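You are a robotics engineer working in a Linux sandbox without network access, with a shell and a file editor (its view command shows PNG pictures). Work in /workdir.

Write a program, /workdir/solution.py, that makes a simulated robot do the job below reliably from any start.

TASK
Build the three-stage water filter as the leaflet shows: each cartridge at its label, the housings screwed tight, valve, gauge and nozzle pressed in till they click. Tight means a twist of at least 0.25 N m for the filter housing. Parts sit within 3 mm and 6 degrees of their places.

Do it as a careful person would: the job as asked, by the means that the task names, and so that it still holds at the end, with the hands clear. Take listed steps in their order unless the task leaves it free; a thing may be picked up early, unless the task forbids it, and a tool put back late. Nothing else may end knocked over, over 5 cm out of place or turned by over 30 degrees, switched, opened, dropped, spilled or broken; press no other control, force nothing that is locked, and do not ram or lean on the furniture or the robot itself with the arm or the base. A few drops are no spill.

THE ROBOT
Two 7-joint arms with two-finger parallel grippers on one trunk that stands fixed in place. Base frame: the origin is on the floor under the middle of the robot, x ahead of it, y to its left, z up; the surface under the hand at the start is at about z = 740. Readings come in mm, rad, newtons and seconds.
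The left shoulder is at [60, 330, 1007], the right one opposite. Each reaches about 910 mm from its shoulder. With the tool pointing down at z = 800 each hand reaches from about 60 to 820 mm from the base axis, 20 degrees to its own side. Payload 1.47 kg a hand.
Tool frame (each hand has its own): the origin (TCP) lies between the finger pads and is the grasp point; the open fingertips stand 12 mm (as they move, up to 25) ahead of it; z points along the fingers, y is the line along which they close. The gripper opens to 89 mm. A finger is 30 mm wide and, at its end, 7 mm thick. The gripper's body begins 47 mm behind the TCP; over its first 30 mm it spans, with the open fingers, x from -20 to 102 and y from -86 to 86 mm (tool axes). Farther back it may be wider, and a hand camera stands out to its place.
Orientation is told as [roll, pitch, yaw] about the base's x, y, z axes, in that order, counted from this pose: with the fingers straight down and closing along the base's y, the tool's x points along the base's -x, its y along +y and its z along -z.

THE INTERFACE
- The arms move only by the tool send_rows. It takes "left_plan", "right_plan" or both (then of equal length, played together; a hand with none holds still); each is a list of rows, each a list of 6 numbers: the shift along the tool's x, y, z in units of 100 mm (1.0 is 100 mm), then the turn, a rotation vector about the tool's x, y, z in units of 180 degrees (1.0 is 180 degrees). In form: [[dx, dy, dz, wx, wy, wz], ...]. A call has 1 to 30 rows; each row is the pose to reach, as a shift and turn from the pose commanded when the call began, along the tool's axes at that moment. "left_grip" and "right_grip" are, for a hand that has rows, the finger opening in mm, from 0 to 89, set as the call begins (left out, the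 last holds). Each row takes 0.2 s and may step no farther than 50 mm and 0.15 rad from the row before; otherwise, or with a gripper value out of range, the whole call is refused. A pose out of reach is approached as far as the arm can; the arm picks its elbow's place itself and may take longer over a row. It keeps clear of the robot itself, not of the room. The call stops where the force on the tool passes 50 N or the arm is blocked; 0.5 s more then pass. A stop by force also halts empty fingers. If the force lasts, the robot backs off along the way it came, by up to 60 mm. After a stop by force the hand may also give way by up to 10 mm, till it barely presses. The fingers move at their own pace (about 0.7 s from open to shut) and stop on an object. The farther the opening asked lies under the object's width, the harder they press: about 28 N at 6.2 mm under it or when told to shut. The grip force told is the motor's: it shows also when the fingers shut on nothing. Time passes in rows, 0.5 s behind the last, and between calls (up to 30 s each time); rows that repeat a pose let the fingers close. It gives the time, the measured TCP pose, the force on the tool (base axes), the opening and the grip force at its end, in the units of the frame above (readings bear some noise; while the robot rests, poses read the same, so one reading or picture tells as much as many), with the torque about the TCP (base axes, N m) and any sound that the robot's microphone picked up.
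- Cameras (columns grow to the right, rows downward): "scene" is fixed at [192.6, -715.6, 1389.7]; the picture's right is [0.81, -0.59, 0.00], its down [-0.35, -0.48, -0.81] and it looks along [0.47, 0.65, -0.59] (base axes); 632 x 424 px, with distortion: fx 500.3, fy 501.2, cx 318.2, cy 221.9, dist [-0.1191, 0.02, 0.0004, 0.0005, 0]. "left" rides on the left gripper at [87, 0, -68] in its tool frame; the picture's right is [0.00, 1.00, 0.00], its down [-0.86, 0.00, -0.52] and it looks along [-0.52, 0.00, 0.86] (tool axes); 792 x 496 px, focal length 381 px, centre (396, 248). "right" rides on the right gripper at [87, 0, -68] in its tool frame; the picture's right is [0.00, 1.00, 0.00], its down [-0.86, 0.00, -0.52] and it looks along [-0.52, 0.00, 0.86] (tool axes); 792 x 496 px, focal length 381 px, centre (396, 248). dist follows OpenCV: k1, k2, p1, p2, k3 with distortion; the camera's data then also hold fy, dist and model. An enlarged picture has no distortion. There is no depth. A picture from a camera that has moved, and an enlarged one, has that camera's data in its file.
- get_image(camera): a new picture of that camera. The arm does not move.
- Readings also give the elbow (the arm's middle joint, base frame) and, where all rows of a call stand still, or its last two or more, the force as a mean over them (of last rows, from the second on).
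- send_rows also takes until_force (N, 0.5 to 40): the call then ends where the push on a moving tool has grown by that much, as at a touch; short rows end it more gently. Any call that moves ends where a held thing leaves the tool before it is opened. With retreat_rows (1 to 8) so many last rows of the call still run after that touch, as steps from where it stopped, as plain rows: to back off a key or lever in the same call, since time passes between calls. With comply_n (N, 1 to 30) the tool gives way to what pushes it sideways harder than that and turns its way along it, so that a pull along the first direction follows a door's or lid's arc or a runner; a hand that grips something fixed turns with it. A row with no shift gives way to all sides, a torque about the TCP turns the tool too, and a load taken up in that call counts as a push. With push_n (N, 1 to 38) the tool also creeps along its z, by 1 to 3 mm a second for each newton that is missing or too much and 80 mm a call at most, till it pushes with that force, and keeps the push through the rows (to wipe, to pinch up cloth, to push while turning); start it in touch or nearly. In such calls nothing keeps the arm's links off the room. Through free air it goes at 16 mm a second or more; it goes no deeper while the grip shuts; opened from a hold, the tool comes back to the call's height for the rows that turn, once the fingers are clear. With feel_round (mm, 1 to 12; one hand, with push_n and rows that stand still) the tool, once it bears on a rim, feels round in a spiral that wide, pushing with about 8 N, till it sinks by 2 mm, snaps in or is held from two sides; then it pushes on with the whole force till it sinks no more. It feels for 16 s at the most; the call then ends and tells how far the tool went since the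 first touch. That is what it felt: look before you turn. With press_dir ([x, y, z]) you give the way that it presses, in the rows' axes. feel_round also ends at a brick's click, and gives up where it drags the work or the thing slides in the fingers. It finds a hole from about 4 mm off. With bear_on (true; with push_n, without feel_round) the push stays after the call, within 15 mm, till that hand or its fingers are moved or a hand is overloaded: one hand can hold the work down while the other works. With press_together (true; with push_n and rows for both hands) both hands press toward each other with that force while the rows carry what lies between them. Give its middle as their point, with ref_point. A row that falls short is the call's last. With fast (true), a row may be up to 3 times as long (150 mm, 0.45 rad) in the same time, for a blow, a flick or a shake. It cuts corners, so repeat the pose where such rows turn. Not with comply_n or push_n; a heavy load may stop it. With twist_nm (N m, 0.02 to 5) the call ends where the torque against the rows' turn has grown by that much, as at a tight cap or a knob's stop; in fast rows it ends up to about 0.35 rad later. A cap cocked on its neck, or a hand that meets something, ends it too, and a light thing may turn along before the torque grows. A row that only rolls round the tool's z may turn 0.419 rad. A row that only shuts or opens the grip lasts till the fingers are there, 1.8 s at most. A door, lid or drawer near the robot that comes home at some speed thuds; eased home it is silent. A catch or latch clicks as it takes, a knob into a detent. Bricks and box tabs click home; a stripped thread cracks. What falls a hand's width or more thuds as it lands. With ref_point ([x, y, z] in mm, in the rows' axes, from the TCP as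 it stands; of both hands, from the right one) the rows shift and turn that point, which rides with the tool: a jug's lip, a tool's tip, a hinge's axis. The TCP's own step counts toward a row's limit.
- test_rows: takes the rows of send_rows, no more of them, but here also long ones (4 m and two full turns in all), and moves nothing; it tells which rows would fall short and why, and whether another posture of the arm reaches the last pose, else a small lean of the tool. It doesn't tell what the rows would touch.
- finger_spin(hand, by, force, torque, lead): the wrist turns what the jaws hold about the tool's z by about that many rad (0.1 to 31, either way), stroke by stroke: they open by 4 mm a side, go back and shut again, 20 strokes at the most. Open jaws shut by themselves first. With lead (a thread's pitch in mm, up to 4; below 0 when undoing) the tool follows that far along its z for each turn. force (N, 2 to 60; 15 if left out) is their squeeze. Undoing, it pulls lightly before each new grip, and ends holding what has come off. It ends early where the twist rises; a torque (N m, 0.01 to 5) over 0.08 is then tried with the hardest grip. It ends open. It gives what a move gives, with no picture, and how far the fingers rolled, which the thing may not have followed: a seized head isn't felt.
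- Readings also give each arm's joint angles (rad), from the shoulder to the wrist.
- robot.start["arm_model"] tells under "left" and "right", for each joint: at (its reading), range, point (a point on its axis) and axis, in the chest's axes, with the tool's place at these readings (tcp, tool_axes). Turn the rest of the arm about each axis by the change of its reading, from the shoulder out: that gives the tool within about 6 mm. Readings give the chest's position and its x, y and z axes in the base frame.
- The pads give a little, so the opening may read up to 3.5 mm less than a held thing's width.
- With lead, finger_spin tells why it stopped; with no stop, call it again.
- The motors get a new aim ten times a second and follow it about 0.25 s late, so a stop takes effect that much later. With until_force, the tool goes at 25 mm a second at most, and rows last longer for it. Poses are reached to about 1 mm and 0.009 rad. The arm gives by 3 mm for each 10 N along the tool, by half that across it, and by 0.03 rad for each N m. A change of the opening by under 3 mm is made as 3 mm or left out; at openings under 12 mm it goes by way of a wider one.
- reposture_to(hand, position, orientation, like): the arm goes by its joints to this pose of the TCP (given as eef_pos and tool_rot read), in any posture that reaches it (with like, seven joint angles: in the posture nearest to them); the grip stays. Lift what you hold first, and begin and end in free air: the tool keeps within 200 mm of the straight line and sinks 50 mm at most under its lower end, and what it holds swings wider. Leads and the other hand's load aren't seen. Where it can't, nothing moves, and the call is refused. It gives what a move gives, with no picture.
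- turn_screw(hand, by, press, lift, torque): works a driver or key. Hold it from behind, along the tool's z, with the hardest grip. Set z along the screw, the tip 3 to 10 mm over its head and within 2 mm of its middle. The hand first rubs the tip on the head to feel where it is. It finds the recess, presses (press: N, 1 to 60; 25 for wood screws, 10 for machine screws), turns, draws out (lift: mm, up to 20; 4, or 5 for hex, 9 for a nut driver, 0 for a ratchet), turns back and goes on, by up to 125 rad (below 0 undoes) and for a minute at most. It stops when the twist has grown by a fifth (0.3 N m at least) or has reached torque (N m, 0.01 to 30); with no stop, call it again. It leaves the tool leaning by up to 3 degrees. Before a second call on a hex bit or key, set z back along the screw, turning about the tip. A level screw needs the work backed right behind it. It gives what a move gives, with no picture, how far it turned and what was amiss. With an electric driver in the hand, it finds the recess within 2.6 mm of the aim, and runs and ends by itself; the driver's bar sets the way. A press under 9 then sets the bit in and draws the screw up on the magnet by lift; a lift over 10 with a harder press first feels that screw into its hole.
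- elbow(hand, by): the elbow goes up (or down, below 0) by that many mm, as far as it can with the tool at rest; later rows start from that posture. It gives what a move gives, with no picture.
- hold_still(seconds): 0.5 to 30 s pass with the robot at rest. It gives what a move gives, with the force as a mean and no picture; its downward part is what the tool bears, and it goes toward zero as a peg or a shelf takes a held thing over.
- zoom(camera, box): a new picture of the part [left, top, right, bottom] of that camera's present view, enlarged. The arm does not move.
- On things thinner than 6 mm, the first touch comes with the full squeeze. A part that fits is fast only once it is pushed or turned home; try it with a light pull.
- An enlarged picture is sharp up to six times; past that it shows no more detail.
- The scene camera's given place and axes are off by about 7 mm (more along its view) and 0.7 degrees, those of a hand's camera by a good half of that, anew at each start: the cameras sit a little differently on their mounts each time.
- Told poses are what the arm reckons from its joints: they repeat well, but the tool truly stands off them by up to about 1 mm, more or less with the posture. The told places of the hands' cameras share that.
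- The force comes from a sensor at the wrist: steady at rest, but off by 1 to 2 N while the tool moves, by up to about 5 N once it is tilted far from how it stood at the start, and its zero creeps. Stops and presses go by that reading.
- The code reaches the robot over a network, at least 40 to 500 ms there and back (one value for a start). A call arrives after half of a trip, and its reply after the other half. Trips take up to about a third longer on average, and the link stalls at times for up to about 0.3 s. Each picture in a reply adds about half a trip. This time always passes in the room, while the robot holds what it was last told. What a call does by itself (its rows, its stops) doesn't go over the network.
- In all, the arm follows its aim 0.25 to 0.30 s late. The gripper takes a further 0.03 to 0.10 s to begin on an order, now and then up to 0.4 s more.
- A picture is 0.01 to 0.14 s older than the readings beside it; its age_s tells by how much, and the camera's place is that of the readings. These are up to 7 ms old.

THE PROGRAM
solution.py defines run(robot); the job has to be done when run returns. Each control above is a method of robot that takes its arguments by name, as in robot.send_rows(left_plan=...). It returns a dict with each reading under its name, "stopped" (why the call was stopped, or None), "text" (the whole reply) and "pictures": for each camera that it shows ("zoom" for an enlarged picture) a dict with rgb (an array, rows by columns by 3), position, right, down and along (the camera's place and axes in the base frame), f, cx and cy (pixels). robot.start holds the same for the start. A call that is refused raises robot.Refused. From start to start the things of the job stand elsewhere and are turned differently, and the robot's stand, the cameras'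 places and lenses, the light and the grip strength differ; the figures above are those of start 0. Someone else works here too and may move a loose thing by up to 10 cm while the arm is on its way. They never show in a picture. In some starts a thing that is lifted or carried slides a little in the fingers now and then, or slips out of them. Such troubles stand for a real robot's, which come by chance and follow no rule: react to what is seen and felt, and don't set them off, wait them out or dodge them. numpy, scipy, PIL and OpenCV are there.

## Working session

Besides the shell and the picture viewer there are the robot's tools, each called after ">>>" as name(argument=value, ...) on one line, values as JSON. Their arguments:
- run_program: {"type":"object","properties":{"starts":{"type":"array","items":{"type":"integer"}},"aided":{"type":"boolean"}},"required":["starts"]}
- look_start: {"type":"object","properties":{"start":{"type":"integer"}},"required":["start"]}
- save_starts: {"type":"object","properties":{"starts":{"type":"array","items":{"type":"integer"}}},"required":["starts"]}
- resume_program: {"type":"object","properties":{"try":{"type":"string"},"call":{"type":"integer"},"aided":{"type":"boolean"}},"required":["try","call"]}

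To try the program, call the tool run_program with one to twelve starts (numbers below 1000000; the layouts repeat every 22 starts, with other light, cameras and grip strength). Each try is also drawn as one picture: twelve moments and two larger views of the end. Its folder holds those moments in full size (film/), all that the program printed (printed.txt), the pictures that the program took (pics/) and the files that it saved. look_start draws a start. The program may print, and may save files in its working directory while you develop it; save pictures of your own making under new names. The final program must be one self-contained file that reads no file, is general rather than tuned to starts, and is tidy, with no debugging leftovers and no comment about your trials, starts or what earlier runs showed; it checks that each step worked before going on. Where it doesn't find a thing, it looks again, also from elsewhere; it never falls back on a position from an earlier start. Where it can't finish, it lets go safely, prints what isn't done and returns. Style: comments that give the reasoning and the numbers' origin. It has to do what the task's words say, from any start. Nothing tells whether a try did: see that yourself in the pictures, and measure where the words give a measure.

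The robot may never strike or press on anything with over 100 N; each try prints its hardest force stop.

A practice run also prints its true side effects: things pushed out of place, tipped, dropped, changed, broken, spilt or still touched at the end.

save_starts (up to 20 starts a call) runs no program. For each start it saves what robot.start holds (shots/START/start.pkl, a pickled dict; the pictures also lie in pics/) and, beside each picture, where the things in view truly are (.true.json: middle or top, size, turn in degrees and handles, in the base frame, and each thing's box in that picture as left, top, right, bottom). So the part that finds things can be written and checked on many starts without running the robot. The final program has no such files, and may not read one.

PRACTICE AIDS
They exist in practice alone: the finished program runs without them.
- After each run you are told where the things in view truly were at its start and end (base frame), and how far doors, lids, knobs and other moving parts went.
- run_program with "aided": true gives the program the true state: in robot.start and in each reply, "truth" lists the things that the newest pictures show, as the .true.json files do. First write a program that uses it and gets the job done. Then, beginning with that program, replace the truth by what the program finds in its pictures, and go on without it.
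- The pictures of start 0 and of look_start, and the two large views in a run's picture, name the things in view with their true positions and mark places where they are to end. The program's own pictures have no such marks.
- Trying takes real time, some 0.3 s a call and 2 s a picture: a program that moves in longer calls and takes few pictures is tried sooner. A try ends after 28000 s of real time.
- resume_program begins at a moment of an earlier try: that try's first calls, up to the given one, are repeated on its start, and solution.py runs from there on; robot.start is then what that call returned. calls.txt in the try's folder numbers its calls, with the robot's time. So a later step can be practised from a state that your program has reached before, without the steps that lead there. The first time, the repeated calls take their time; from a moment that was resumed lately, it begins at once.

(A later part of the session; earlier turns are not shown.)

```bash
cd /workdir && wc -l src/*.py && cat src/p7_job.py
```

```text
   221 src/p1_geom.py
   234 src/p2_models.py
    90 src/p3_kin.py
   350 src/p4_vision.py
   167 src/p5_arm.py
   335 src/p6_plan.py
   867 src/p7_job.py
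  2264 total


# ---------------------------------------------------------------------------
# Keeping track of the things, and getting about among them.
# ---------------------------------------------------------------------------

# What there is to find. Those things come first that hide or hold others.
STANDS = [HOLDER, FITTING_BLOCK, TUBE_BLOCK]
STOCK = [LEAFLET, *STANDS, *[RING] * 3, *CARTRIDGES.values(), *[HOUSING] * 3, VALVE, GAUGE, NOZZLE, *[TUBE] * 3]
IN_REACH = (150, -1050), (1150, 1050)
OVER_LEAFLET = 1020.0  # the leaflet is the tallest thing; its top stands at 1004
SURE, DOUBTFUL = 0.2, 0.12  # things have a merit of 0.25 to 0.7 where they are, and near 0 elsewhere


def viewpoint(eye, yaw, lean):
    """The tool pose that puts its camera at `eye`. At a lean of 31 degrees that looks straight down."""
    attitude = turn(z=rad(yaw)) @ pose(TOOL_DOWN) @ turn(y=rad(lean))
    return shift(*eye) @ attitude @ shift(*-CAMERA[:3, 3])


def backed(stance):
    return stance.tool @ shift(z=-stance.back)


class Bench:
    """The table with what is known to be on it, and the two arms."""

    def __init__(self, robot):
        self.arms = [Arm(robot, "left"), Arm(robot, "right")]
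        self.things = []
        self.room = Room(self.arms, self.things, OVER_LEAFLET)
        self.manifold = self.table = None
        self.slid = {kind: np.zeros(3) for kind in STANDS}  # how far the hands have moved these

    def all_of(self, kind):
        return [thing for thing in self.things if thing.kind is kind]

    def clicks(self):
        return sum(arm.clicks for arm in self.arms)

    # --- getting about ---

    def go(self, arm, tool, joints=None):
        """Takes an arm to a pose: straight if that is near, else up, across and down."""
        (joints,), _ = arm.chain.solve(tool, joints)
        if not self.room.straight(arm, tool, joints):
            self.rise(arm)
            for stop in self.room.route(arm, self.room.clear_above(arm, tool, joints)[1]):
                arm.swing(stop)
        arm.line(tool)

    def rise(self, arm):
        arm.line(self.room.clear_above(arm, arm.aim, arm.joints)[0])

    def park(self, *arms):
        for arm in arms:
            if apart(arm.pose, parking(arm)) > 20:
                self.go(arm, parking(arm))

    def use(self, arm):
        """Only one arm at a time is over the table."""
        self.park(*(other for other in self.arms if other is not arm))

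    def hover(self, stance, height=HOVER):
        arm = stance.arm
        self.use(arm)
        arm.grip(stance.opening)
        self.go(arm, raised(backed(stance), height), stance.joints)

    def withdraw(self, stance):
        """Lets go of what the hand holds, and leaves it by the planned way."""
        arm = stance.arm
        arm.load = None
        arm.grip(stance.opening)
        if stance.back:
            arm.line(arm.aim @ shift(z=-stance.back), 8)
        arm.line(raised(arm.aim, HOVER), 10)

    # --- looking ---

    def pictures_from(self, arm, tools):
        """Pictures from those of some poses that an arm can take safely."""
        views = []
        for tool in tools:
            joints, good = arm.chain.solve(tool)
            if good[0] and (self.room.clearance(arm, tool, joints)[:, 0] > (AMPLE - 5, -5)).all():
                self.use(arm)
                try:
                    self.go(arm, tool)
                except Refusal:
                    continue
                if not arm.load and arm.opening < WIDEST - 5:
                    arm.grip(WIDEST)
                views.append(arm.picture())
        return views

    def overview(self, aside=0.0):
        """Eight pictures from 460 mm above the table, which show each place in reach at least twice."""
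        return [view for arm in self.arms for view in self.pictures_from(arm, [
            viewpoint((x - abs(aside), arm.side * y + aside, 1200), 180, 31)
            for x, y in ((480, 560), (780, 520), (780, 170), (480, 170))])]

    def look_round(self, arm, spot, distance, count):
        """Pictures of a spot, from sides that differ as much as the arm allows."""
        tools = [viewpoint(spot, yaw, lean) @ CAMERA @ shift(z=-distance) @ inverse(CAMERA)
                 for lean in (45, 0, 60, 20) for yaw in range(180, 540, 30)]
        joints, good = arm.chain.solve(tools)
        good &= (self.room.clearance(arm, tools, joints).T > (AMPLE - 5, -5)).all(1)
        tools, chosen = [tool for tool, fine in zip(tools, good) if fine], []
        while tools and len(chosen) < count:
            chosen.append(max(tools, key=lambda tool: min((apart(tool @ CAMERA, other @ CAMERA) for other in chosen), default=0)))
        return self.pictures_from(arm, sorted(chosen, key=lambda tool: wrap(yaw_of(tool))))

    def working_arm(self):
        return max(self.arms, key=lambda arm: apart(arm.pose, parking(arm)))

    def nearest_arm(self, spot):
        return min(self.arms, key=lambda arm: np.linalg.norm(arm.chain.shoulder - spot))

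    def survey(self):
        """Finds the manifold, calibrates both cameras on it, and then finds all the rest."""
        for arm in self.arms:
            arm.mounting = np.eye(4)
            arm.line(raised(arm.aim, max(0, OVER_LEAFLET + 90 - arm.pose[2, 3])))
        views, self.room.cruise = [], OVER_LEAFLET
        for aside in (0, 70, -70):
            self.things.clear()
            views = views[-8:] + self.overview(aside)
            self.table = Plan(views, [], *IN_REACH).table()
            for kind in (MANIFOLD, LEAFLET):
                worth, thing = Plan(views, self.things, *IN_REACH).search(kind, self.table)
                self.things += [thing] if worth > DOUBTFUL else []
            if len(self.things) == 2:
                break
        else:
            raise Trouble("the manifold and the leaflet are not to be seen")
        self.manifold, leaflet = self.things
        self.manifold.fitted, self.room.cruise = True, CRUISE
        middle = apply(self.manifold.pose, (0, 0, DECK))
        close = [view for arm in self.arms[::-1] for view in self.look_round(arm, middle + (0, 50 * arm.side, 0), 270, 4)]
        calibrate(self.arms, self.manifold, views + close)
        if merit(self.manifold, close, ()) < SURE:
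            raise Trouble("the views of the manifold do not agree")
        self.things.remove(leaflet)  # it is found anew, now that the cameras are known
        self.take_stock(views, *IN_REACH)
        for aside in (70, -70):
            if self.missing():
                self.take_stock(self.overview(aside), *IN_REACH)
        return close

    def missing(self):
        return list((collections.Counter(STOCK) - collections.Counter(thing.kind for thing in self.things)).elements())

    def take_stock(self, views, low, high, fallen=False):
        """Forgets the things that new pictures show to be gone, and looks for all that are missing.
        A poor match is looked at from nearer by."""
        for thing in list(self.things):
            inside = (low < thing.middle[:2]).all() and (thing.middle[:2] < high).all()
            if inside and not thing.fitted and self.gone(thing, views):
                self.things.remove(thing)
        for kind in self.missing():
            worth, thing = Plan(views, self.things, low, high).search(kind, self.table, fallen)
            if DOUBTFUL / 2 < worth < 1.4 * SURE:
                views = views + self.look_round(self.nearest_arm(thing.middle), thing.middle, 260, 3)
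                worth, thing = Plan(views, self.things, low, high).search(kind, self.table, fallen)
            if worth > SURE:
                self.things.append(thing)

    def gone(self, thing, views, doubt=3.0):
        """Whether pictures show that a thing is not where it was. If it is there, its pose is refined."""
        others = [other for other in self.things if other is not thing]
        some = thing.skin[::len(thing.kind.skin) // 30]
        views = best_views(thing, [view for view in views if view.sees(some, others).mean() > 0.4], others) if views else []
        if not views:
            return False
        found = Thing(thing.kind, thing.pose)
        fit(found, views, others, (doubt, doubt, 0, 0, 0, doubt / max(thing.kind.radius, 40)))
        if merit(found, views, others) < DOUBTFUL:
            return True
        thing.pose = found.pose
        return False

    def search_near(self, spot):
        """Looks for what is missing: round a spot first, and then all over the table."""
        spot = np.array([*spot[:2], TABLE])
        self.take_stock(self.look_round(self.nearest_arm(spot), spot, 360, 4), spot[:2] - 260, spot[:2] + 260, True)
        if self.missing():
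            self.take_stock(self.overview(), *IN_REACH, True)


# ---------------------------------------------------------------------------
# Handling single things.
# ---------------------------------------------------------------------------

# The way of a fingertip that cocks a ring: its distance from the peg's axis, and its height. It comes
# down beside the ring, slides up the post below it, goes in over the peg, and lets the ring down.
COCKING = [(34, 80), (34, 45), (34, 13), (25, 13.5), (24.6, 15.3), (24.3, 17), (24, 19), (23, 21), (21.5, 22),
           (19.5, 22.7), (19.5, 22.7), (22, 23.5), (25, 25), (28, 26), (31, 28)]
COCKING_OPENING = 66  # the other finger stays clear of the ring


class Hands(Bench):
    """Picking things up and setting them down."""

    def picks(self, thing, anyhow=False):
        """The ways to take a part so that it can be fitted, or else to take a thing anyhow."""
        if thing.kind is not RING:
            return self.room.picks(itertools.chain(rod_grips(thing) if thing.kind not in STANDS else (),
                                                   loose_grips(thing) if anyhow else ()))
        peg, side, spare = self.peg_under(thing), self.raised_side(thing), 0
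        sides = [(0, spin[:3, 0]) for spin in ROUND[::2]] if side is None else [(0, side)]
        if self.needs_cocking(thing):  # best where it overhangs most, and the hand can roll
            sides = [(ramp((peg - thing.middle) @ side, 0.5, 2) + min(self.cocking_ways(thing, side, ring_attitude(side)))[0], side)
                     for _, side in sides]
            spare = RING_RADIUS  # for that the tool goes over the ring's middle
        return self.room.picks(ring_grips(thing, sides, TABLE if peg is None else peg[2]), spare)

    def holder_of(self, ring):
        return next((holder for holder in self.all_of(HOLDER) if holder.distance(ring.middle) < 8), None)

    def riders(self, stand):
        return [ring for ring in self.all_of(RING) if self.holder_of(ring) is stand]

    def peg_under(self, ring):
        """The top of the holder's post or the manifold's boss that a ring lies on, if any."""
        pegs = [apply(holder.pose, (x, 0, PEG_TOP)) for holder in self.all_of(HOLDER) for x in POSTS]
        pegs += [apply(self.manifold.pose, (x, 0, BOSS_TOP)) for x in BOSSES]
        return next((peg for peg in pegs if np.linalg.norm(peg - ring.middle) < 22), None)

    def raised_side(self, ring):
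        """The side at which a ring stands up, if it does. Round a peg it can lie flat only within 2.1 mm
        of the middle; riding on the peg, it is farther off by 0.8 mm for each degree of its tilt."""
        peg, slope = self.peg_under(ring), -ring.pose[:3, 2] * (1, 1, 0)
        evidence = 30 * slope if peg is None else 45 * slope + (peg - ring.middle) * (1, 1, 0)
        return unit(evidence) if np.linalg.norm(evidence) > 4 else None

    def needs_cocking(self, thing):
        return thing.kind is RING and self.holder_of(thing) and self.raised_side(thing) is None

    def cocking_ways(self, ring, side, attitude):
        """The tool's ways for cocking a ring, each with its cost. Rolled outward, the pad gets under
        the ring's overhang like a ramp; upright, it lifts by friction alone."""
        foot, room = self.peg_under(ring) - PEG_TOP * UP, self.room.without(self.holder_of(ring))
        points, needs = probe(COCKING_OPENING)
        for roll in (20, 10, 0):
            hand = turn(*rad(roll) * np.cross(UP, side)) @ ring_tool(np.zeros(3), side, attitude, COCKING_OPENING)
            way = [shift(*foot + reach * side + height * UP) @ hand for reach, height in COCKING]
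            cramped = room.gaps(np.array([apply(tool, points) for tool in way]), needs, ring)[0].min() < 0
            yield (20 - roll) / 15 + 3 * cramped, way

    def come_to(self, thing, plan):
        """Hovers over a thing, ready to grip it. It or a neighbour may have been moved since they were
        last seen. One picture can mislead in the hand's shadow, so it only calls for a closer look."""
        for _ in range(3):
            move = plan()
            if not move:
                raise Trouble(f"there is no way to move the {thing.kind.name}")
            self.hover(move.pick)
            view, before = move.pick.arm.picture(), thing.pose
            for other in [other for other in self.things if not other.fitted and other.distance(thing.middle) < 150]:
                if self.gone(other, [view]) and not other.doubted:
                    other.doubted = True
                    raise Trouble(f"the {other.kind.name} seems not to be where it was")
            change = thing.pose @ inverse(before)
            if np.linalg.norm(apply(change, move.pick.tool[:3, 3]) - move.pick.tool[:3, 3]) < 3:
                return move._replace(pick=move.pick._replace(tool=change @ move.pick.tool))
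        raise Trouble(f"the {thing.kind.name} does not keep still")

    def reach_in(self, stance):
        """Goes from the hover to the grip, stopping at any touch."""
        arm = stance.arm
        arm.line(raised(backed(stance), arm.aim[2, 3] - backed(stance)[2, 3]))
        for tool in (backed(stance), stance.tool) if stance.back else (stance.tool,):
            if arm.touch(tool, 5, 2.5) and apart(arm.pose, tool) > 2.5:
                raise Trouble("the fingers met something on their way")
        arm.settle(stance.tool)

    @staticmethod
    def close_on(arm, thing, held, least, most):
        """Shuts the fingers, which have to stop between two openings."""
        arm.grip(0)
        if not least < arm.opening < most:
            raise Trouble(f"the fingers did not close on the {thing.kind.name}", None if thing.fitted else thing)
        arm.load, arm.held = thing, held

    def grasp(self, thing, plan):
        """Takes hold of a thing as `plan` says, and returns that move."""
        move = self.come_to(thing, plan)
        arm = move.pick.arm
        if thing.kind is RING:
            for attempt in itertools.count():
                if not self.needs_cocking(thing):
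                    break
                if attempt == 3:
                    raise Trouble("the seal ring does not come up")
< truncated lines 305-593 >
...he gauge goes first, as it topples at a touch; then those that need no room made."""
        built = [Thing(HOUSING, raised(place.frame, place.home)) for place in self.places if place.kind is HOUSING]

        def room():
            return Room(self.arms, built + [thing for thing in self.things if thing.kind in (MANIFOLD, LEAFLET, *STANDS, *TOP_GRIPS)])

        places = sorted((place for place in self.places if place.kind in TOP_GRIPS), key=lambda place: place.kind is not GAUGE)
        for place in [place for place in places if not self.bring_near(self.loose(place)[0], place, room())]:
            self.find_way(self.loose(place)[0], place, room())

    def loose(self, place):
        """The parts that there are for a place. One that lies on the manifold is in the way, so it comes first."""
        things = [thing for thing in self.all_of(place.kind) if not thing.fitted]
        if not things:
            raise Trouble(f"no {place.kind.name} is to be seen")
        return [thing for thing in things if self.manifold.distance(thing.skin).min() < 3 and thing.skin[:, 2].min() > TABLE + 5] or things

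    def fetch(self, place):
        """Takes the handiest part for a place, and returns the arm."""
        loose = self.loose(place)
        thing = min(loose, key=lambda thing: getattr(self.direct(thing, place), "cost", DEAREST)) if len(loose) > 1 else loose[0]
        self.find_way(thing, place, self.room)
        return self.take(thing, lambda: self.direct(thing, place))

    # --- fitting it ---

    def mouth(self, place, view):
        """Where a part's lower end has to enter, as seen in the same picture as the part: so the
        errors of the arm and the camera cancel. A core tube may lean in its bore."""
        manifold = Thing(MANIFOLD, self.manifold.pose)
        fit(manifold, [view], [thing for thing in self.things if thing is not self.manifold], (0.8, 0.8, 0.5, 0, 0, 0))
        foot = manifold.pose @ inverse(self.manifold.pose) @ place.frame
        if place.kind in CARTRIDGES.values():
            tube = min(self.all_of(TUBE), key=lambda tube: apart(tube.pose, foot))
            tube.pose = raised(foot, DECK)
            fit(tube, [view], self.things, (0.3, 0.3, 0.3, 0.015, 0.015, 0), raised(foot, BOSS_TOP - 7))
            return apply(tube.pose, (0, 0, place.entry - DECK)), foot[:3, 3]
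        return apply(foot, (0, 0, place.entry)), foot[:3, 3]

    def aim(self, arm, place, felt):
        """Holds the load upright just over its place. Returns the stance, the mouth and the foot of that
        place, and the tool's pose for the load's lower end at the origin. The load is measured from
        24 mm up: lower down, the mouth's rim would be taken for its own."""
        thing = arm.load
        goals = place.goals
        for gap in (36, 16, 16) if thing.kind is RING else (24, 24, 24):
            stance = self.put(arm, goals, place.rise)
            self.go(arm, raised(stance.tool, place.entry - place.rest + gap), stance.joints)
            view = arm.picture()
            self.measure_load(arm, view, felt)
            if thing.kind is RING and tilt_of(thing.pose) > rad(25):
                raise Trouble("the seal ring hangs askew")
            mouth, foot = self.mouth(place, view)
            held = self.present_grip(arm).held
            now = arm.pose @ held
            goals = [(3 * twisted(spin, np.eye(4)), shift(*foot + place.rest * UP) @ upright(now) @ spin) for spin in ROUND]
            if gap < 36 and tilt_of(now) < rad(3) and np.linalg.norm((now[:3, 3] - mouth)[:2]) < 4:
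                break
        tool = upright(now) @ inverse(held)
        arm.settle(shift(*mouth + 14 * UP) @ tool)  # still clear, if the load has slid since
        return stance, mouth, foot, tool

    def insert(self, arm, place):
        """Aims the load at its place, lowers it by feel, and lets it go."""
        thing, place.clicks = arm.load, self.clicks()
        for attempt in range(3):
            stance, mouth, foot, tool = self.aim(arm, place, attempt > 0)
            rest = foot + place.rest * UP
            if thing.kind is RING:
                # The inner finger comes to rest on the boss, and from there the ring falls round it.
                arm.touch(shift(*mouth - 3 * UP) @ tool, 2, 0.8)
                break
            # A fitting meets its seal 4 mm down. Other parts may seem up to 12 mm higher than they are, after a slide.
            aimed = mouth[2] - 3.5 if thing.kind in TOP_GRIPS else rest[2]
            self.lower(arm, aimed, [shift(*point) @ tool for point in (mouth - 5 * UP, rest - 4 * UP)])
            if thing.pose[2, 3] < min(mouth[2] - 1.5, aimed + 12):
                break
            # What holds it up is a rim, which tells how high its end truly is.
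            rim = min((mouth[2], foot[2] + BOSS_TOP), key=lambda height: abs(height - thing.pose[2, 3]))
            arm.held = inverse(arm.pose) @ raised(thing.pose, rim - thing.pose[2, 3])
            arm.line(raised(arm.aim, mouth[2] + 24 - rim), 8)
        else:
            raise Trouble(f"the {thing.kind.name} does not go into its place")
        if thing.kind in TOP_GRIPS:
            self.push_past_seal(arm, rest)
        unsure = thing.kind in (TUBE, *CARTRIDGES.values()) and abs(thing.pose[2, 3] - rest[2]) > 2.5
        arm.follow([raised(arm.aim, 0.5)])
        self.withdraw(stance)
        if thing.kind not in TOP_GRIPS:
            self.see_in_place(thing, place, arm.picture(), place.home if thing.kind is RING else place.rest)
        if unsure:
            self.feel_in_place(thing, place)
        place.thing, thing.fitted = thing, True

    @staticmethod
    def lower(arm, height, way):
        """Lowers the load till it rests. Where a rim holds it up, the hand feels round for the hole:
        gently, or the part would swing in the fingers."""
        for tool in way:
            if arm.touch(tool, 3.5):
                break
        before = math.inf
        while height + 1.8 < arm.load.pose[2, 3] < before - 1.5:
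            before = arm.load.pose[2, 3]
            arm.follow([arm.aim] * 2, push_n=5, feel_round=4, press_dir=(-arm.aim[2, :3]).tolist())
            if arm.load.pose[2, 3] > height:
                arm.follow([raised(arm.aim, 1)])
                arm.touch(raised(arm.aim, height - 4 - arm.load.pose[2, 3]), 3.5)

    def push_past_seal(self, arm, foot):
        """Sets a fitting upright in the mouth of its port, and pushes it in so far that it stands alone."""
        self.measure_load(arm, arm.picture())
        now = arm.load.pose
        if tilt_of(now) > rad(2):
            arm.line(shift(*foot[:2], now[2, 3] + 0.5) @ upright(now) @ inverse(arm.held), 1)
        # The fingers begin to slide along it at about 22 N.
        arm.press(24, now[2, 3] - foot[2] - 1.2)

    def see_in_place(self, thing, place, view, height):
        """Makes sure that a round part stands at its place."""
        others = [other for other in self.things if other is not thing]
        seat = raised(place.frame, height)
        seated = Thing(thing.kind, seat)
        fit(seated, [view], others, (0.8, 0.8, 1, 0.02, 0.02, 0), seat)
        worth = merit(seated, [view], others)
        if thing.kind is RING:
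            cocked = [Thing(RING, seat @ way @ shift(3, 0, 7.5) @ turn(y=rad(16))) for way in ROUND[::3]]
            for guess in cocked:
                fit(guess, [view], others, (3, 3, 1, 0.06, 0.06, 0))
            guess = max(cocked, key=lambda guess: merit(guess, [view], others))
            if merit(guess, [view], others) > worth + 0.03 and tilt_of(guess.pose) > rad(8):
                thing.pose = guess.pose
                raise Trouble("the seal ring lies cocked on its boss")
        if worth < DOUBTFUL:
            raise Trouble(f"the {thing.kind.name} is not at its place", thing)
        thing.pose = seat

    def feel_in_place(self, thing, place):
        """Makes sure by touch that a part is down. A core tube is the highest thing at its boss, so
        for a cartridge the fingers come down on either side of it."""
        arm, foot = self.set_fingers_on(thing, 22 * (thing.kind in CARTRIDGES.values()))
        arm.line(raised(arm.aim, HOVER))
        thing.pose = raised(place.frame, foot - TABLE)
        if abs(foot - TABLE - place.home) > 2.5:
            fit(thing, [arm.picture()], self.things, (3, 3, 0, 0, 0, 0))
            raise Trouble(f"the {thing.kind.name} is not down in its place", None if foot > TABLE + place.home else thing)

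    def tighten(self, place):
        """Screws a housing down on its ring, and feels that it is down. The thread's pitch is 3 mm."""
        thing = place.thing
        stance = self.from_above(thing, 76, 54)
        arm = stance.arm
        self.hover(stance, 40)
        self.reach_in(stance)
        tight = any("torque" in arm.call("finger_spin", None, hand=arm.name, by=22, force=20, torque=TIGHT, lead=3)
                    for _ in range(2))
        self.withdraw(stance)
        self.feel_in_place(thing, place)
        if not tight:
            raise Trouble("the housing does not come tight")

    def inspect(self, place):
        """Finds how deep a fitting stands in its port, how it leans and which way it faces."""
        thing = place.thing
        others = [other for other in self.things if other is not thing]
        views = self.look_round(self.working_arm(), apply(place.frame, (0, 0, 75)), 230, 3)
        seat = raised(place.frame, place.rest)
        guesses = [Thing(thing.kind, raised(seat, height) @ spin) for height in (-4, 3)
                   for spin in (ROUND[::2] if thing.kind.one_sided else ROUND[:1])]
        # Few of its edges tell its turn, so one round is spent on that alone.
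        for doubt, keep in (((0.4, 0.4, 2.5, 0.03, 0.03, 0.15), 4), ((0.3, 0.3, 1, 0.02, 0.02, 0.07), 3),
                            ((0, 0, 0, 0, 0, 0.15), 3), ((0.2, 0.2, 0.5, 0.01, 0.01, 0.03), 1)):
            for guess in guesses:
                fit(guess, views, others, doubt, seat, rough=keep > 3)
            guesses = sorted(guesses, key=lambda guess: -merit(guess, views, others))[:keep]
        if merit(guesses[0], views, others) < DOUBTFUL:
            raise Trouble(f"the {thing.kind.name} is not in its port", thing)
        thing.pose = guesses[0].pose
        if thing.kind is GAUGE:
            thing.pose = thing.pose @ turn(z=dial_turn(thing, views))

    def seat(self, place):
        """Turns a fitting the way the leaflet shows, and presses it home. That takes more than the
        grip can pass on, so the fingertips bear on the shoulder of valve or nozzle, or on the gauge's rim."""
        thing = place.thing
        for attempt in range(6):
            self.inspect(place)
            error = wrap(yaw_of(place.frame) - yaw_of(thing.pose))
            height = thing.pose[2, 3] - TABLE
            # The gauge meets its catch only 1 mm over its home, so the height alone proves nothing.
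            # Without a click, a part is home only if the hardest push has thrice failed to move it.
            home = height < place.home + SEALED / 2 and (self.clicks() > place.clicks or attempt > 2)
            if home and abs(error) < rad(2.5 + attempt / 2):
                return
            error = np.clip(error, -2.4, 2.4)  # the wrist's range always has room for this much
            tips, width = TOP_GRIPS[thing.kind]
            stance = self.from_above(thing, tips, width, error)
            arm = stance.arm
            self.hover(stance, 45)
            self.reach_in(stance)
            self.close_on(arm, thing, inverse(stance.tool) @ thing.pose, width - 4, width + 4)
            arm.settle(shift(*place.frame[:2, 3], TABLE + height) @ turn(z=yaw_of(thing.pose) + error) @ inverse(arm.held))
            if not home and thing.kind is not GAUGE:
                arm.press(HARDEST, 20)
            self.withdraw(stance)
            if not home and thing.kind is GAUGE:
                arm, _ = self.set_fingers_on(thing, 26)
                arm.press(HARDEST - 3, 20)
                arm.line(raised(arm.aim, 20))
        raise Trouble(f"the {thing.kind.name} does not go home")

    def fill(self, place):
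        if not place.thing:
            arm = next((arm for arm in self.arms if arm.load), None) or self.fetch(place)
            self.insert(arm, place)
        if place.kind is HOUSING:
            self.tighten(place)
        elif place.kind in TOP_GRIPS:
            self.seat(place)
        place.done = True

    # --- when something goes wrong ---

    def free_hand(self, arm):
        """Leaves an arm empty and above the things."""
        if arm.load and not arm.load.fitted:
            self.rise(arm)
            # If the fingers are in the way, it has to drop the last bit.
            self.set_down(arm, [(i + drop, raised(where, drop)) for i, poses in enumerate(self.table_poses(arm.load))
                                for where in poses for drop in (0, 12, 24, 48)])
        arm.load = None
        if apart(arm.pose, parking(arm)) > 20:
            arm.grip(arm.opening + 14)
            self.rise(arm)

    def recover(self):
        """Frees the hands, and looks where the trouble was."""
        spot = self.lost.pop() if self.lost else self.working_arm().pose[:3, 3]
        for arm in self.arms:
            self.free_hand(arm)
        self.search_near(spot)

    def persist(self, step, *arguments):
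        """Does a step. After trouble it recovers and tries anew."""
        for attempt in range(ATTEMPTS):
            try:
                if attempt and self.places:
                    self.recover()
                return step(*arguments)
            except Trouble as trouble:
                print(f"Trying again, as {trouble}.")
                if trouble.lost:
                    self.things.remove(trouble.lost)
                    self.lost.append(trouble.lost.middle)
                    for place in self.places:
                        if place.thing is trouble.lost:
                            place.thing, place.done = None, False
        raise Trouble(f"{ATTEMPTS} attempts have failed")

    def build(self):
        self.lay_out(self.persist(self.survey))
        for place in self.places:
            if place is self.places[3]:
                self.persist(self.prepare)
            self.persist(self.fill, place)

    def leave(self):
        """Sets down whatever is still held, and takes the hands away."""
        for arm in self.arms:
            try:
                self.free_hand(arm)
                self.park(arm)
            except Trouble as trouble:
                print(f"The {arm.name} arm stays where it is, as {trouble}.")


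def run(robot):
    job = Job(robot)
    try:
        job.build()
    except Trouble as trouble:
        undone = [place.kind.name for place in job.places if not place.done] or ["all parts"]
        print(f"Giving up, as {trouble}. Not fitted: {', '.join(undone)}.")
    job.leave()
```

```bash
cd /workdir && sed -n 300,596p src/p7_job.py
```

```text
            # The ring is 4 mm high, so the fingertips have to be right down; yet they must not drag.
            if arm.touch(raised(arm.aim, -7), 2, 0.6):
                arm.follow([raised(arm.aim, 0.5)])
            self.close_on(arm, thing, inverse(arm.pose) @ thing.pose, 2.5, 16)
        else:
            # The pads' give hides up to 3.5 mm, and a part may roll to a narrower side.
            self.reach_in(move.pick)
            self.close_on(arm, thing, move.grip.held, 5 if move.grip.swing else max(5, move.grip.width - 10), move.grip.width + 6)
        return move

    def take(self, thing, plan):
        """Picks a thing up, and returns the arm."""
        arm = self.grasp(thing, plan).pick.arm
        if arm.touch(raised(arm.aim, 30), 14, 3):
            raise Trouble(f"the {thing.kind.name} is stuck")
        return arm

    def slides(self, stand):
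        """The poses to which a stand can be slid. It has to end within 5 cm of its place; 36 mm leave
        some room for the nudges that it gets when its parts are taken."""
        room = Room(self.arms, [thing for thing in self.things if thing not in self.riders(stand)])
        for spin in ROUND[::2]:
            way = [shift(*share * (36 * spin[:3, 0] - self.slid[stand.kind])) @ stand.pose for share in (0.3, 0.6, 1)]
            if room.free(stand, way):
                yield way[-1]

    def slide(self, stand, plan):
        """Slides a block or the holder along the table: what is not lifted can't be dropped."""
        move = self.grasp(stand, plan)
        arm, before, riders = move.pick.arm, stand.middle, self.riders(stand)
        arm.touch(raised(move.put.tool, arm.aim[2, 3] + 0.5 - move.put.tool[2, 3]), 10, 3)
        way = (stand.middle - before) * (1, 1, 0)
        self.slid[stand.kind] += way
        for ring in riders:
            ring.pose = shift(*way) @ ring.pose
        self.withdraw(move.put)
        stand.pose = raised(stand.pose, before[2] - stand.middle[2])
        self.gone(stand, [arm.picture()], 5)

    def cock(self, ring, stance):
        """A ring lies too close round its peg for a finger to get inside. So one finger pushes its
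        wall inward and upward, till that side rides on top of the peg."""
        arm = stance.arm
        side = unit(stance.tool[:3, 1] * (1, 1, 0))
        side *= np.sign(side @ (stance.tool[:3, 3] - ring.middle))
        ways = list(self.cocking_ways(ring, side, pose(stance.tool[:3, :3])))
        way = next((way for _, way in sorted(ways) if arm.chain.solve(way, stance.joints)[1].all()), ways[-1][1])
        arm.grip(COCKING_OPENING)
        arm.line(way[0])
        self.reach_in(stance._replace(tool=way[2], back=0))
        arm.line(way[3], 3)
        arm.follow(way[4:])
        arm.line(way[0], 12)
        view = arm.picture()
        self.gone(self.holder_of(ring), [view], 4)
        ring.pose = shift(*self.peg_under(ring) - 4 * side - 1.5 * UP) @ turn(*rad(4) * np.cross(side, UP))
        fit(ring, [view], self.things, (4, 4, 1, 0.04, 0.04, 0))

    def measure_load(self, arm, view, felt=False):
        """Finds how a part really sits in the fingers. They keep it in their middle plane, but in
        that plane it may have slid or swung. These look much alike, unless the height of its end has
        just been `felt`. A ring may tip about the line along which it is held.
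        Each guess is a slide, a doubt, and a handicap for how unlikely it is."""
        thing, axis = arm.load, arm.load.pose[:3, 2]
        if thing.kind is RING:
            frame = arm.pose @ shift(z=fingertip(arm.opening))
            guesses = [(0, (1.5, 1, 1, 0.08, 0.04, 0), 0), (0, (4, 1.5, 3, 0.3, 0.15, 0), 0.06)]
        else:
            sideways = unit(np.cross(arm.pose[:3, 1], axis))
            pads = apply(arm.pose, (0, 0, fingertip(arm.opening) - PAD))
            frame = pose(np.column_stack([sideways, np.cross(axis, sideways), axis]),
                         thing.pose[:3, 3] + axis * (axis @ (pads - thing.pose[:3, 3])))
            spin = thing.kind.one_sided
            firm, loose = (0.8, 0.6, 1.2, 0.008, 0.02, 0.2 * spin), (2.5, 0.6, 2.5, 0.008, 0.1, 0.3 * spin)
            guesses = [(slide, firm, 0.03 * bool(slide)) for slide in range(-18, 7, 3)]
            guesses += [(slide, loose, 0.14) for slide in range(-15, 6, 5)]
            if felt:
                guesses = [(0, np.multiply(loose, (1, 1, 0.2, 1, 1, 1)), 0)]
        others = [other for other in self.things if other is not thing]
        usual, tried = len(support(thing, [view], others)), []
        for slide, doubt, handicap in guesses:
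            guess = Thing(thing.kind, shift(*slide * axis) @ thing.pose)
            fit(guess, [view], others, doubt, frame)
            # Summed, not averaged: a guess that explains more of the part's length is the better one.
            tried.append(((support(guess, [view], others) - 0.3).sum() - handicap * usual, guess.pose))
        thing.pose = max(tried, key=lambda entry: entry[0])[1]
        arm.held = inverse(arm.pose) @ thing.pose

    @staticmethod
    def present_grip(arm):
        """The grip by which the load is aimed. A ring counts as lying flat at the height of the
        fingertips, as it falls flat when it is let go."""
        if arm.load.kind is not RING:
            return Grip(0, arm.pose, arm.held, arm.opening + 1)
        tips = apply(arm.pose, [(x, 0, fingertip(arm.opening)) for x in (-PAD, PAD)])[:, 2].min()
        return Grip(0, arm.pose, inverse(arm.pose) @ shift(*arm.load.middle[:2], tips), 6)

    def put(self, arm, goals, rise=HOVER):
        """The stance in which an arm's load gets to one of some poses."""
        stance = self.room.put(arm, arm.load, self.present_grip(arm), goals, rise)
        if not stance:
            raise Trouble(f"the {arm.load.kind.name} is held so that it can't be set down")
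        return stance

    def table_poses(self, thing):
        """Groups of poses in which a thing could rest on the free table, with room all round for a
        hand. Its present attitude comes first, and the places that both arms reach best."""
        spots = np.array([(x, y, TABLE + 10.0) for x in range(340, 700, 20) for y in range(-400, 401, 20)
                          if cv2.pointPolygonTest(self.table, (x, y), True) > 60])
        room = np.min([other.distance(spots) for other in self.things if other is not thing], 0)
        costs, chosen = 3 * ramp(room, 130, 50) + np.hypot(spots[:, 0] - 460, spots[:, 1] / 1.5) / 150, []
        for i in np.argsort(costs):
            if room[i] > 55 and all(np.linalg.norm(spots[i] - spot) > 110 for spot in chosen):
                chosen.append(spots[i])
        rests = [rest for rest, _ in thing.kind.rests if rest[2, 2] > -0.5 and apply(rest, thing.kind.fine)[:, 2].min() < 1]
        if thing.kind is RING:
            rests = [shift(z=3)]
        elif abs(thing.pose[2, 2]) < 0.25:
            rests.insert(0, shift(*-thing.middle[:2], -apply(thing.pose, thing.kind.fine)[:, 2].min()) @ thing.pose)
        for rest, spot in itertools.product(rests, chosen[:3]):
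            yield [shift(*spot[:2], TABLE) @ spin @ rest for spin in ROUND[::2]]

    def set_down(self, arm, goals):
        """Sets the load down gently on the table, and sees where it has come to rest."""
        thing, stance = arm.load, self.put(arm, goals)
        self.go(arm, raised(stance.tool, 40), stance.joints)
        arm.touch(raised(arm.aim, TABLE - 8 - thing.skin[:, 2].min()), 3)
        arm.follow([raised(arm.aim, 0.5)])
        thing.pose = arm.pose @ self.present_grip(arm).held
        self.withdraw(stance)
        thing.pose = raised(thing.pose, TABLE - apply(thing.pose, thing.kind.fine)[:, 2].min())
        if self.gone(thing, [arm.picture()], 6):
            raise Trouble(f"the {thing.kind.name} has rolled away", thing)

    def from_above(self, thing, tips, width, turning=0.0):
        """The easiest stance of a hand along a standing part's axis, with the fingertips `tips` mm over
        that part's foot, from which the wrist can turn it by some angle. A spout has to lie along the pads."""
        grips = [grip_at(0, thing.pose @ shift(z=tips + PAD) @ spin @ pose(TOOL_DOWN), width, thing.pose)
                 for spin in ROUND[::12 if thing.kind is NOZZLE else 1]]
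        stances = [self.room.stance(strain + 0.2 * (apart(arm.pose, parking(arm)) < 20), arm, grips[i].tool, joints, thing, thing.pose, width)
                   for arm in self.arms for strain, i, joints in self.room.reachable(arm, [grip.tool for grip in grips], 45)
                   if arm.chain.can_roll(joints, turning)]
        if not any(stances):
            raise Trouble(f"no hand gets at the {thing.kind.name} from above")
        return min(filter(None, stances), key=lambda stance: stance.cost)

    def set_fingers_on(self, thing, opening):
        """Sets the fingertips lightly on top of a standing part. Returns the arm and how high the part's foot is."""
        top = thing.kind.top
        stance = self.from_above(thing, top + 6, opening)._replace(opening=opening, back=0)
        arm = stance.arm
        self.hover(stance, 15)
        arm.touch(raised(stance.tool, -20), 3)
        return arm, arm.pose[2, 3] - fingertip(opening) - top


# ---------------------------------------------------------------------------
# The job.
# ---------------------------------------------------------------------------

TIGHT = 0.45     # N m: the 0.25 asked for, and room for the thread's friction and the sensor's error
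HARDEST = 47.0   # N: push fits take up to 45, and the robot stops at 50
SEALED = 5.0     # mm over its home: here a fitting has passed its seal, stands firm and meets its catch
# For each fitting: the fingertips' height and its width where it is held from above.
TOP_GRIPS = {VALVE: (55, 12), GAUGE: (32, 38), NOZZLE: (49, 8)}
ATTEMPTS = 8


class Place:
    """Where a part belongs. Over the manifold's foot, its lower end meets what guides it at the
    height `entry`, is let go at `rest`, and ends at `home`."""

    def __init__(self, kind, frame, entry, rest, home):
        self.kind, self.frame, self.entry, self.rest, self.home = kind, frame, entry, rest, home
        self.thing, self.done = None, False
        self.clicks = 0  # how many had been heard before the part was put in
        self.goals = [(0, raised(frame, rest) @ spin) for spin in ROUND]
        self.rise = max(entry - rest + 28, HOVER)


def upright(where):
    """The attitude nearest to a pose's in which its z axis points up."""
    axis = np.cross(where[:3, 2], UP)
    return turn(*unit(axis) * tilt_of(where)) @ pose(where[:3, :3])


class Job(Hands):
    def __init__(self, robot):
        super().__init__(robot)
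        self.places = []
        self.lost = []  # where things were last seen

    def lay_out(self, views):
        """The places in the leaflet's order. Each cartridge has the colour of its label."""
        def at(x, y=0.0, facing=0.0):
            return self.manifold.pose @ shift(x, y) @ turn(z=rad(facing))

        def share(label, colour):
            points = apply(self.manifold.pose, label.skin(3))
            return sum(view.sample(view.colours[colour], view.project(points)[0])[view.sees(points, self.things)].sum(dtype=float)
                       for view in views)

        colours = max(itertools.permutations(CARTRIDGES), key=lambda order: np.prod([1 + share(*pair) for pair in zip(LABELS, order)]))
        tube_top = DECK + 88
        self.places = [
            *(Place(RING, at(x), BOSS_TOP, BOSS_TOP + 3, DECK) for x in BOSSES),
            *(Place(TUBE, at(x), BOSS_TOP, DECK, DECK) for x in BOSSES),
            *(Place(CARTRIDGES[colour], at(x), tube_top, BOSS_TOP, BOSS_TOP) for x, colour in zip(BOSSES, colours)),
            *(Place(HOUSING, at(x), tube_top, BOSS_TOP - 3, DECK + RING_HEIGHT) for x in BOSSES),
            *(Place(kind, at(*port, facing), PORT_TOP, PORT_TOP - STEM + SEALED, PORT_TOP - STEM)
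              for kind, port, facing in ((VALVE, VALVE_PORT, -90), (GAUGE, GAUGE_PORT, 0), (NOZZLE, NOZZLE_PORT, 0)))]

    # --- getting a part into a hand ---

    def direct(self, thing, place, room=None, limit=DEAREST):
        """The move straight to a place. A ring that leans steeply has to be laid flat first."""
        if thing.kind is RING and tilt_of(thing.pose) > rad(22):
            return None
        return (room or self.room).move(thing, self.picks(thing), place.goals, place.rise, limit)

    def move_to(self, thing, goals, picks, limit=DEAREST):
        """Takes a thing to one of some poses, if that can be done."""
        def plan():
            return self.room.move(thing, self.picks(thing, True), goals, HOVER, limit)

        if not goals or not self.room.move(thing, picks, goals, HOVER, limit):
            return False
        if thing.kind in STANDS:
            self.slide(thing, plan)
        else:
            self.set_down(self.take(thing, plan), goals)
        return True

    def draw_near(self, ring):
        """Slides the holder toward the robot, if a ring on it lies beyond the reach of an upright hand."""
        holder = self.holder_of(ring)
        outward = (ring.middle - self.nearest_arm(ring.middle).chain.shoulder) * (1, 1, 0)
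        if not holder or np.linalg.norm(outward) < UPRIGHT_REACH:
            return False
        gains = [((holder.pose - where)[:3, 3] @ unit(outward), where) for where in self.slides(holder)]
        return self.move_to(holder, [(ramp(gain, 36, 15), where) for gain, where in gains if gain > 15], self.picks(holder, True))

    def bring_near(self, thing, place, room):
        """Takes a part to a stopover on the table if that makes its way easier. Says whether it has a way then."""
        direct = self.direct(thing, place, room)
        if direct and direct.cost < CHEAP:
            return True
        if thing.kind is RING and self.draw_near(thing):
            return self.bring_near(thing, place, room)
        picks = self.picks(thing, True)
        for poses in itertools.islice(self.table_poses(thing), 9 if self.room.first_pick(thing, picks) else 0):
            alike = abs(poses[0][2, 2]) > 0.5 and not thing.kind.one_sided
            onward = [self.direct(Thing(thing.kind, where), place, room.without(thing), CHEAP) for where in poses[:1 if alike else None]]
            goals = [(move.cost / 2, where) for move, where in zip(itertools.cycle(onward), poses) if move]
            if self.move_to(thing, goals, picks, direct.cost - REGRIP if direct else DEAREST):
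                return True
        return bool(direct)

    def make_room(self, thing):
        """Moves a neighbour away from a part that no hand gets at, best one that alone is to blame.
        Another part is set aside, a stand is slid."""
        picks = self.picks(thing, True)
        near = [other for other in self.things if other is not thing and not other.fitted and other.kind is not LEAFLET
                and other.distance(thing.skin).min() < 70 and not (other.kind is RING and self.holder_of(other))]
        for other in sorted(near, key=lambda other: (not self.room.without(other).first_pick(thing, picks), other.distance(thing.middle))):
            if other.kind in STANDS:
                freed = [(self.room.without(other, Thing(other.kind, where)).first_pick(thing, picks), where) for where in self.slides(other)]
                goals = [(pick.cost, where) for pick, where in freed if pick]
            else:
                goals = [(i, where) for i, poses in enumerate(self.table_poses(other)) for where in poses]
            if self.move_to(other, goals, self.picks(other, True)):
                return True
        return False

    def find_way(self, thing, place, room):
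        for _ in range(3):
            if self.bring_near(thing, place, room):
                return
            if not self.make_room(thing):
                break
        raise Trouble(f"no hand gets at the {thing.kind.name}")

    def prepare(self):
        """The housings will bar the way to fittings that lie behind the manifold, so those are fetched
        beforehand. The gauge goes first, as it topples at a touch; then those that need no room made."""
        built = [Thing(HOUSING, raised(place.frame, place.home)) for place in self.places if place.kind is HOUSING]

        def room():
            return Room(self.arms, built + [thing for thing in self.things if thing.kind in (MANIFOLD, LEAFLET, *STANDS, *TOP_GRIPS)])

        places = sorted((place for place in self.places if place.kind in TOP_GRIPS), key=lambda place: place.kind is not GAUGE)
        for place in [place for place in places if not self.bring_near(self.loose(place)[0], place, room())]:
            self.find_way(self.loose(place)[0], place, room())

    def loose(self, place):
        """The parts that there are for a place. One that lies on the manifold is in the way, so it comes first."""
        things = [thing for thing in self.all_of(place.kind) if not thing.fitted]
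```

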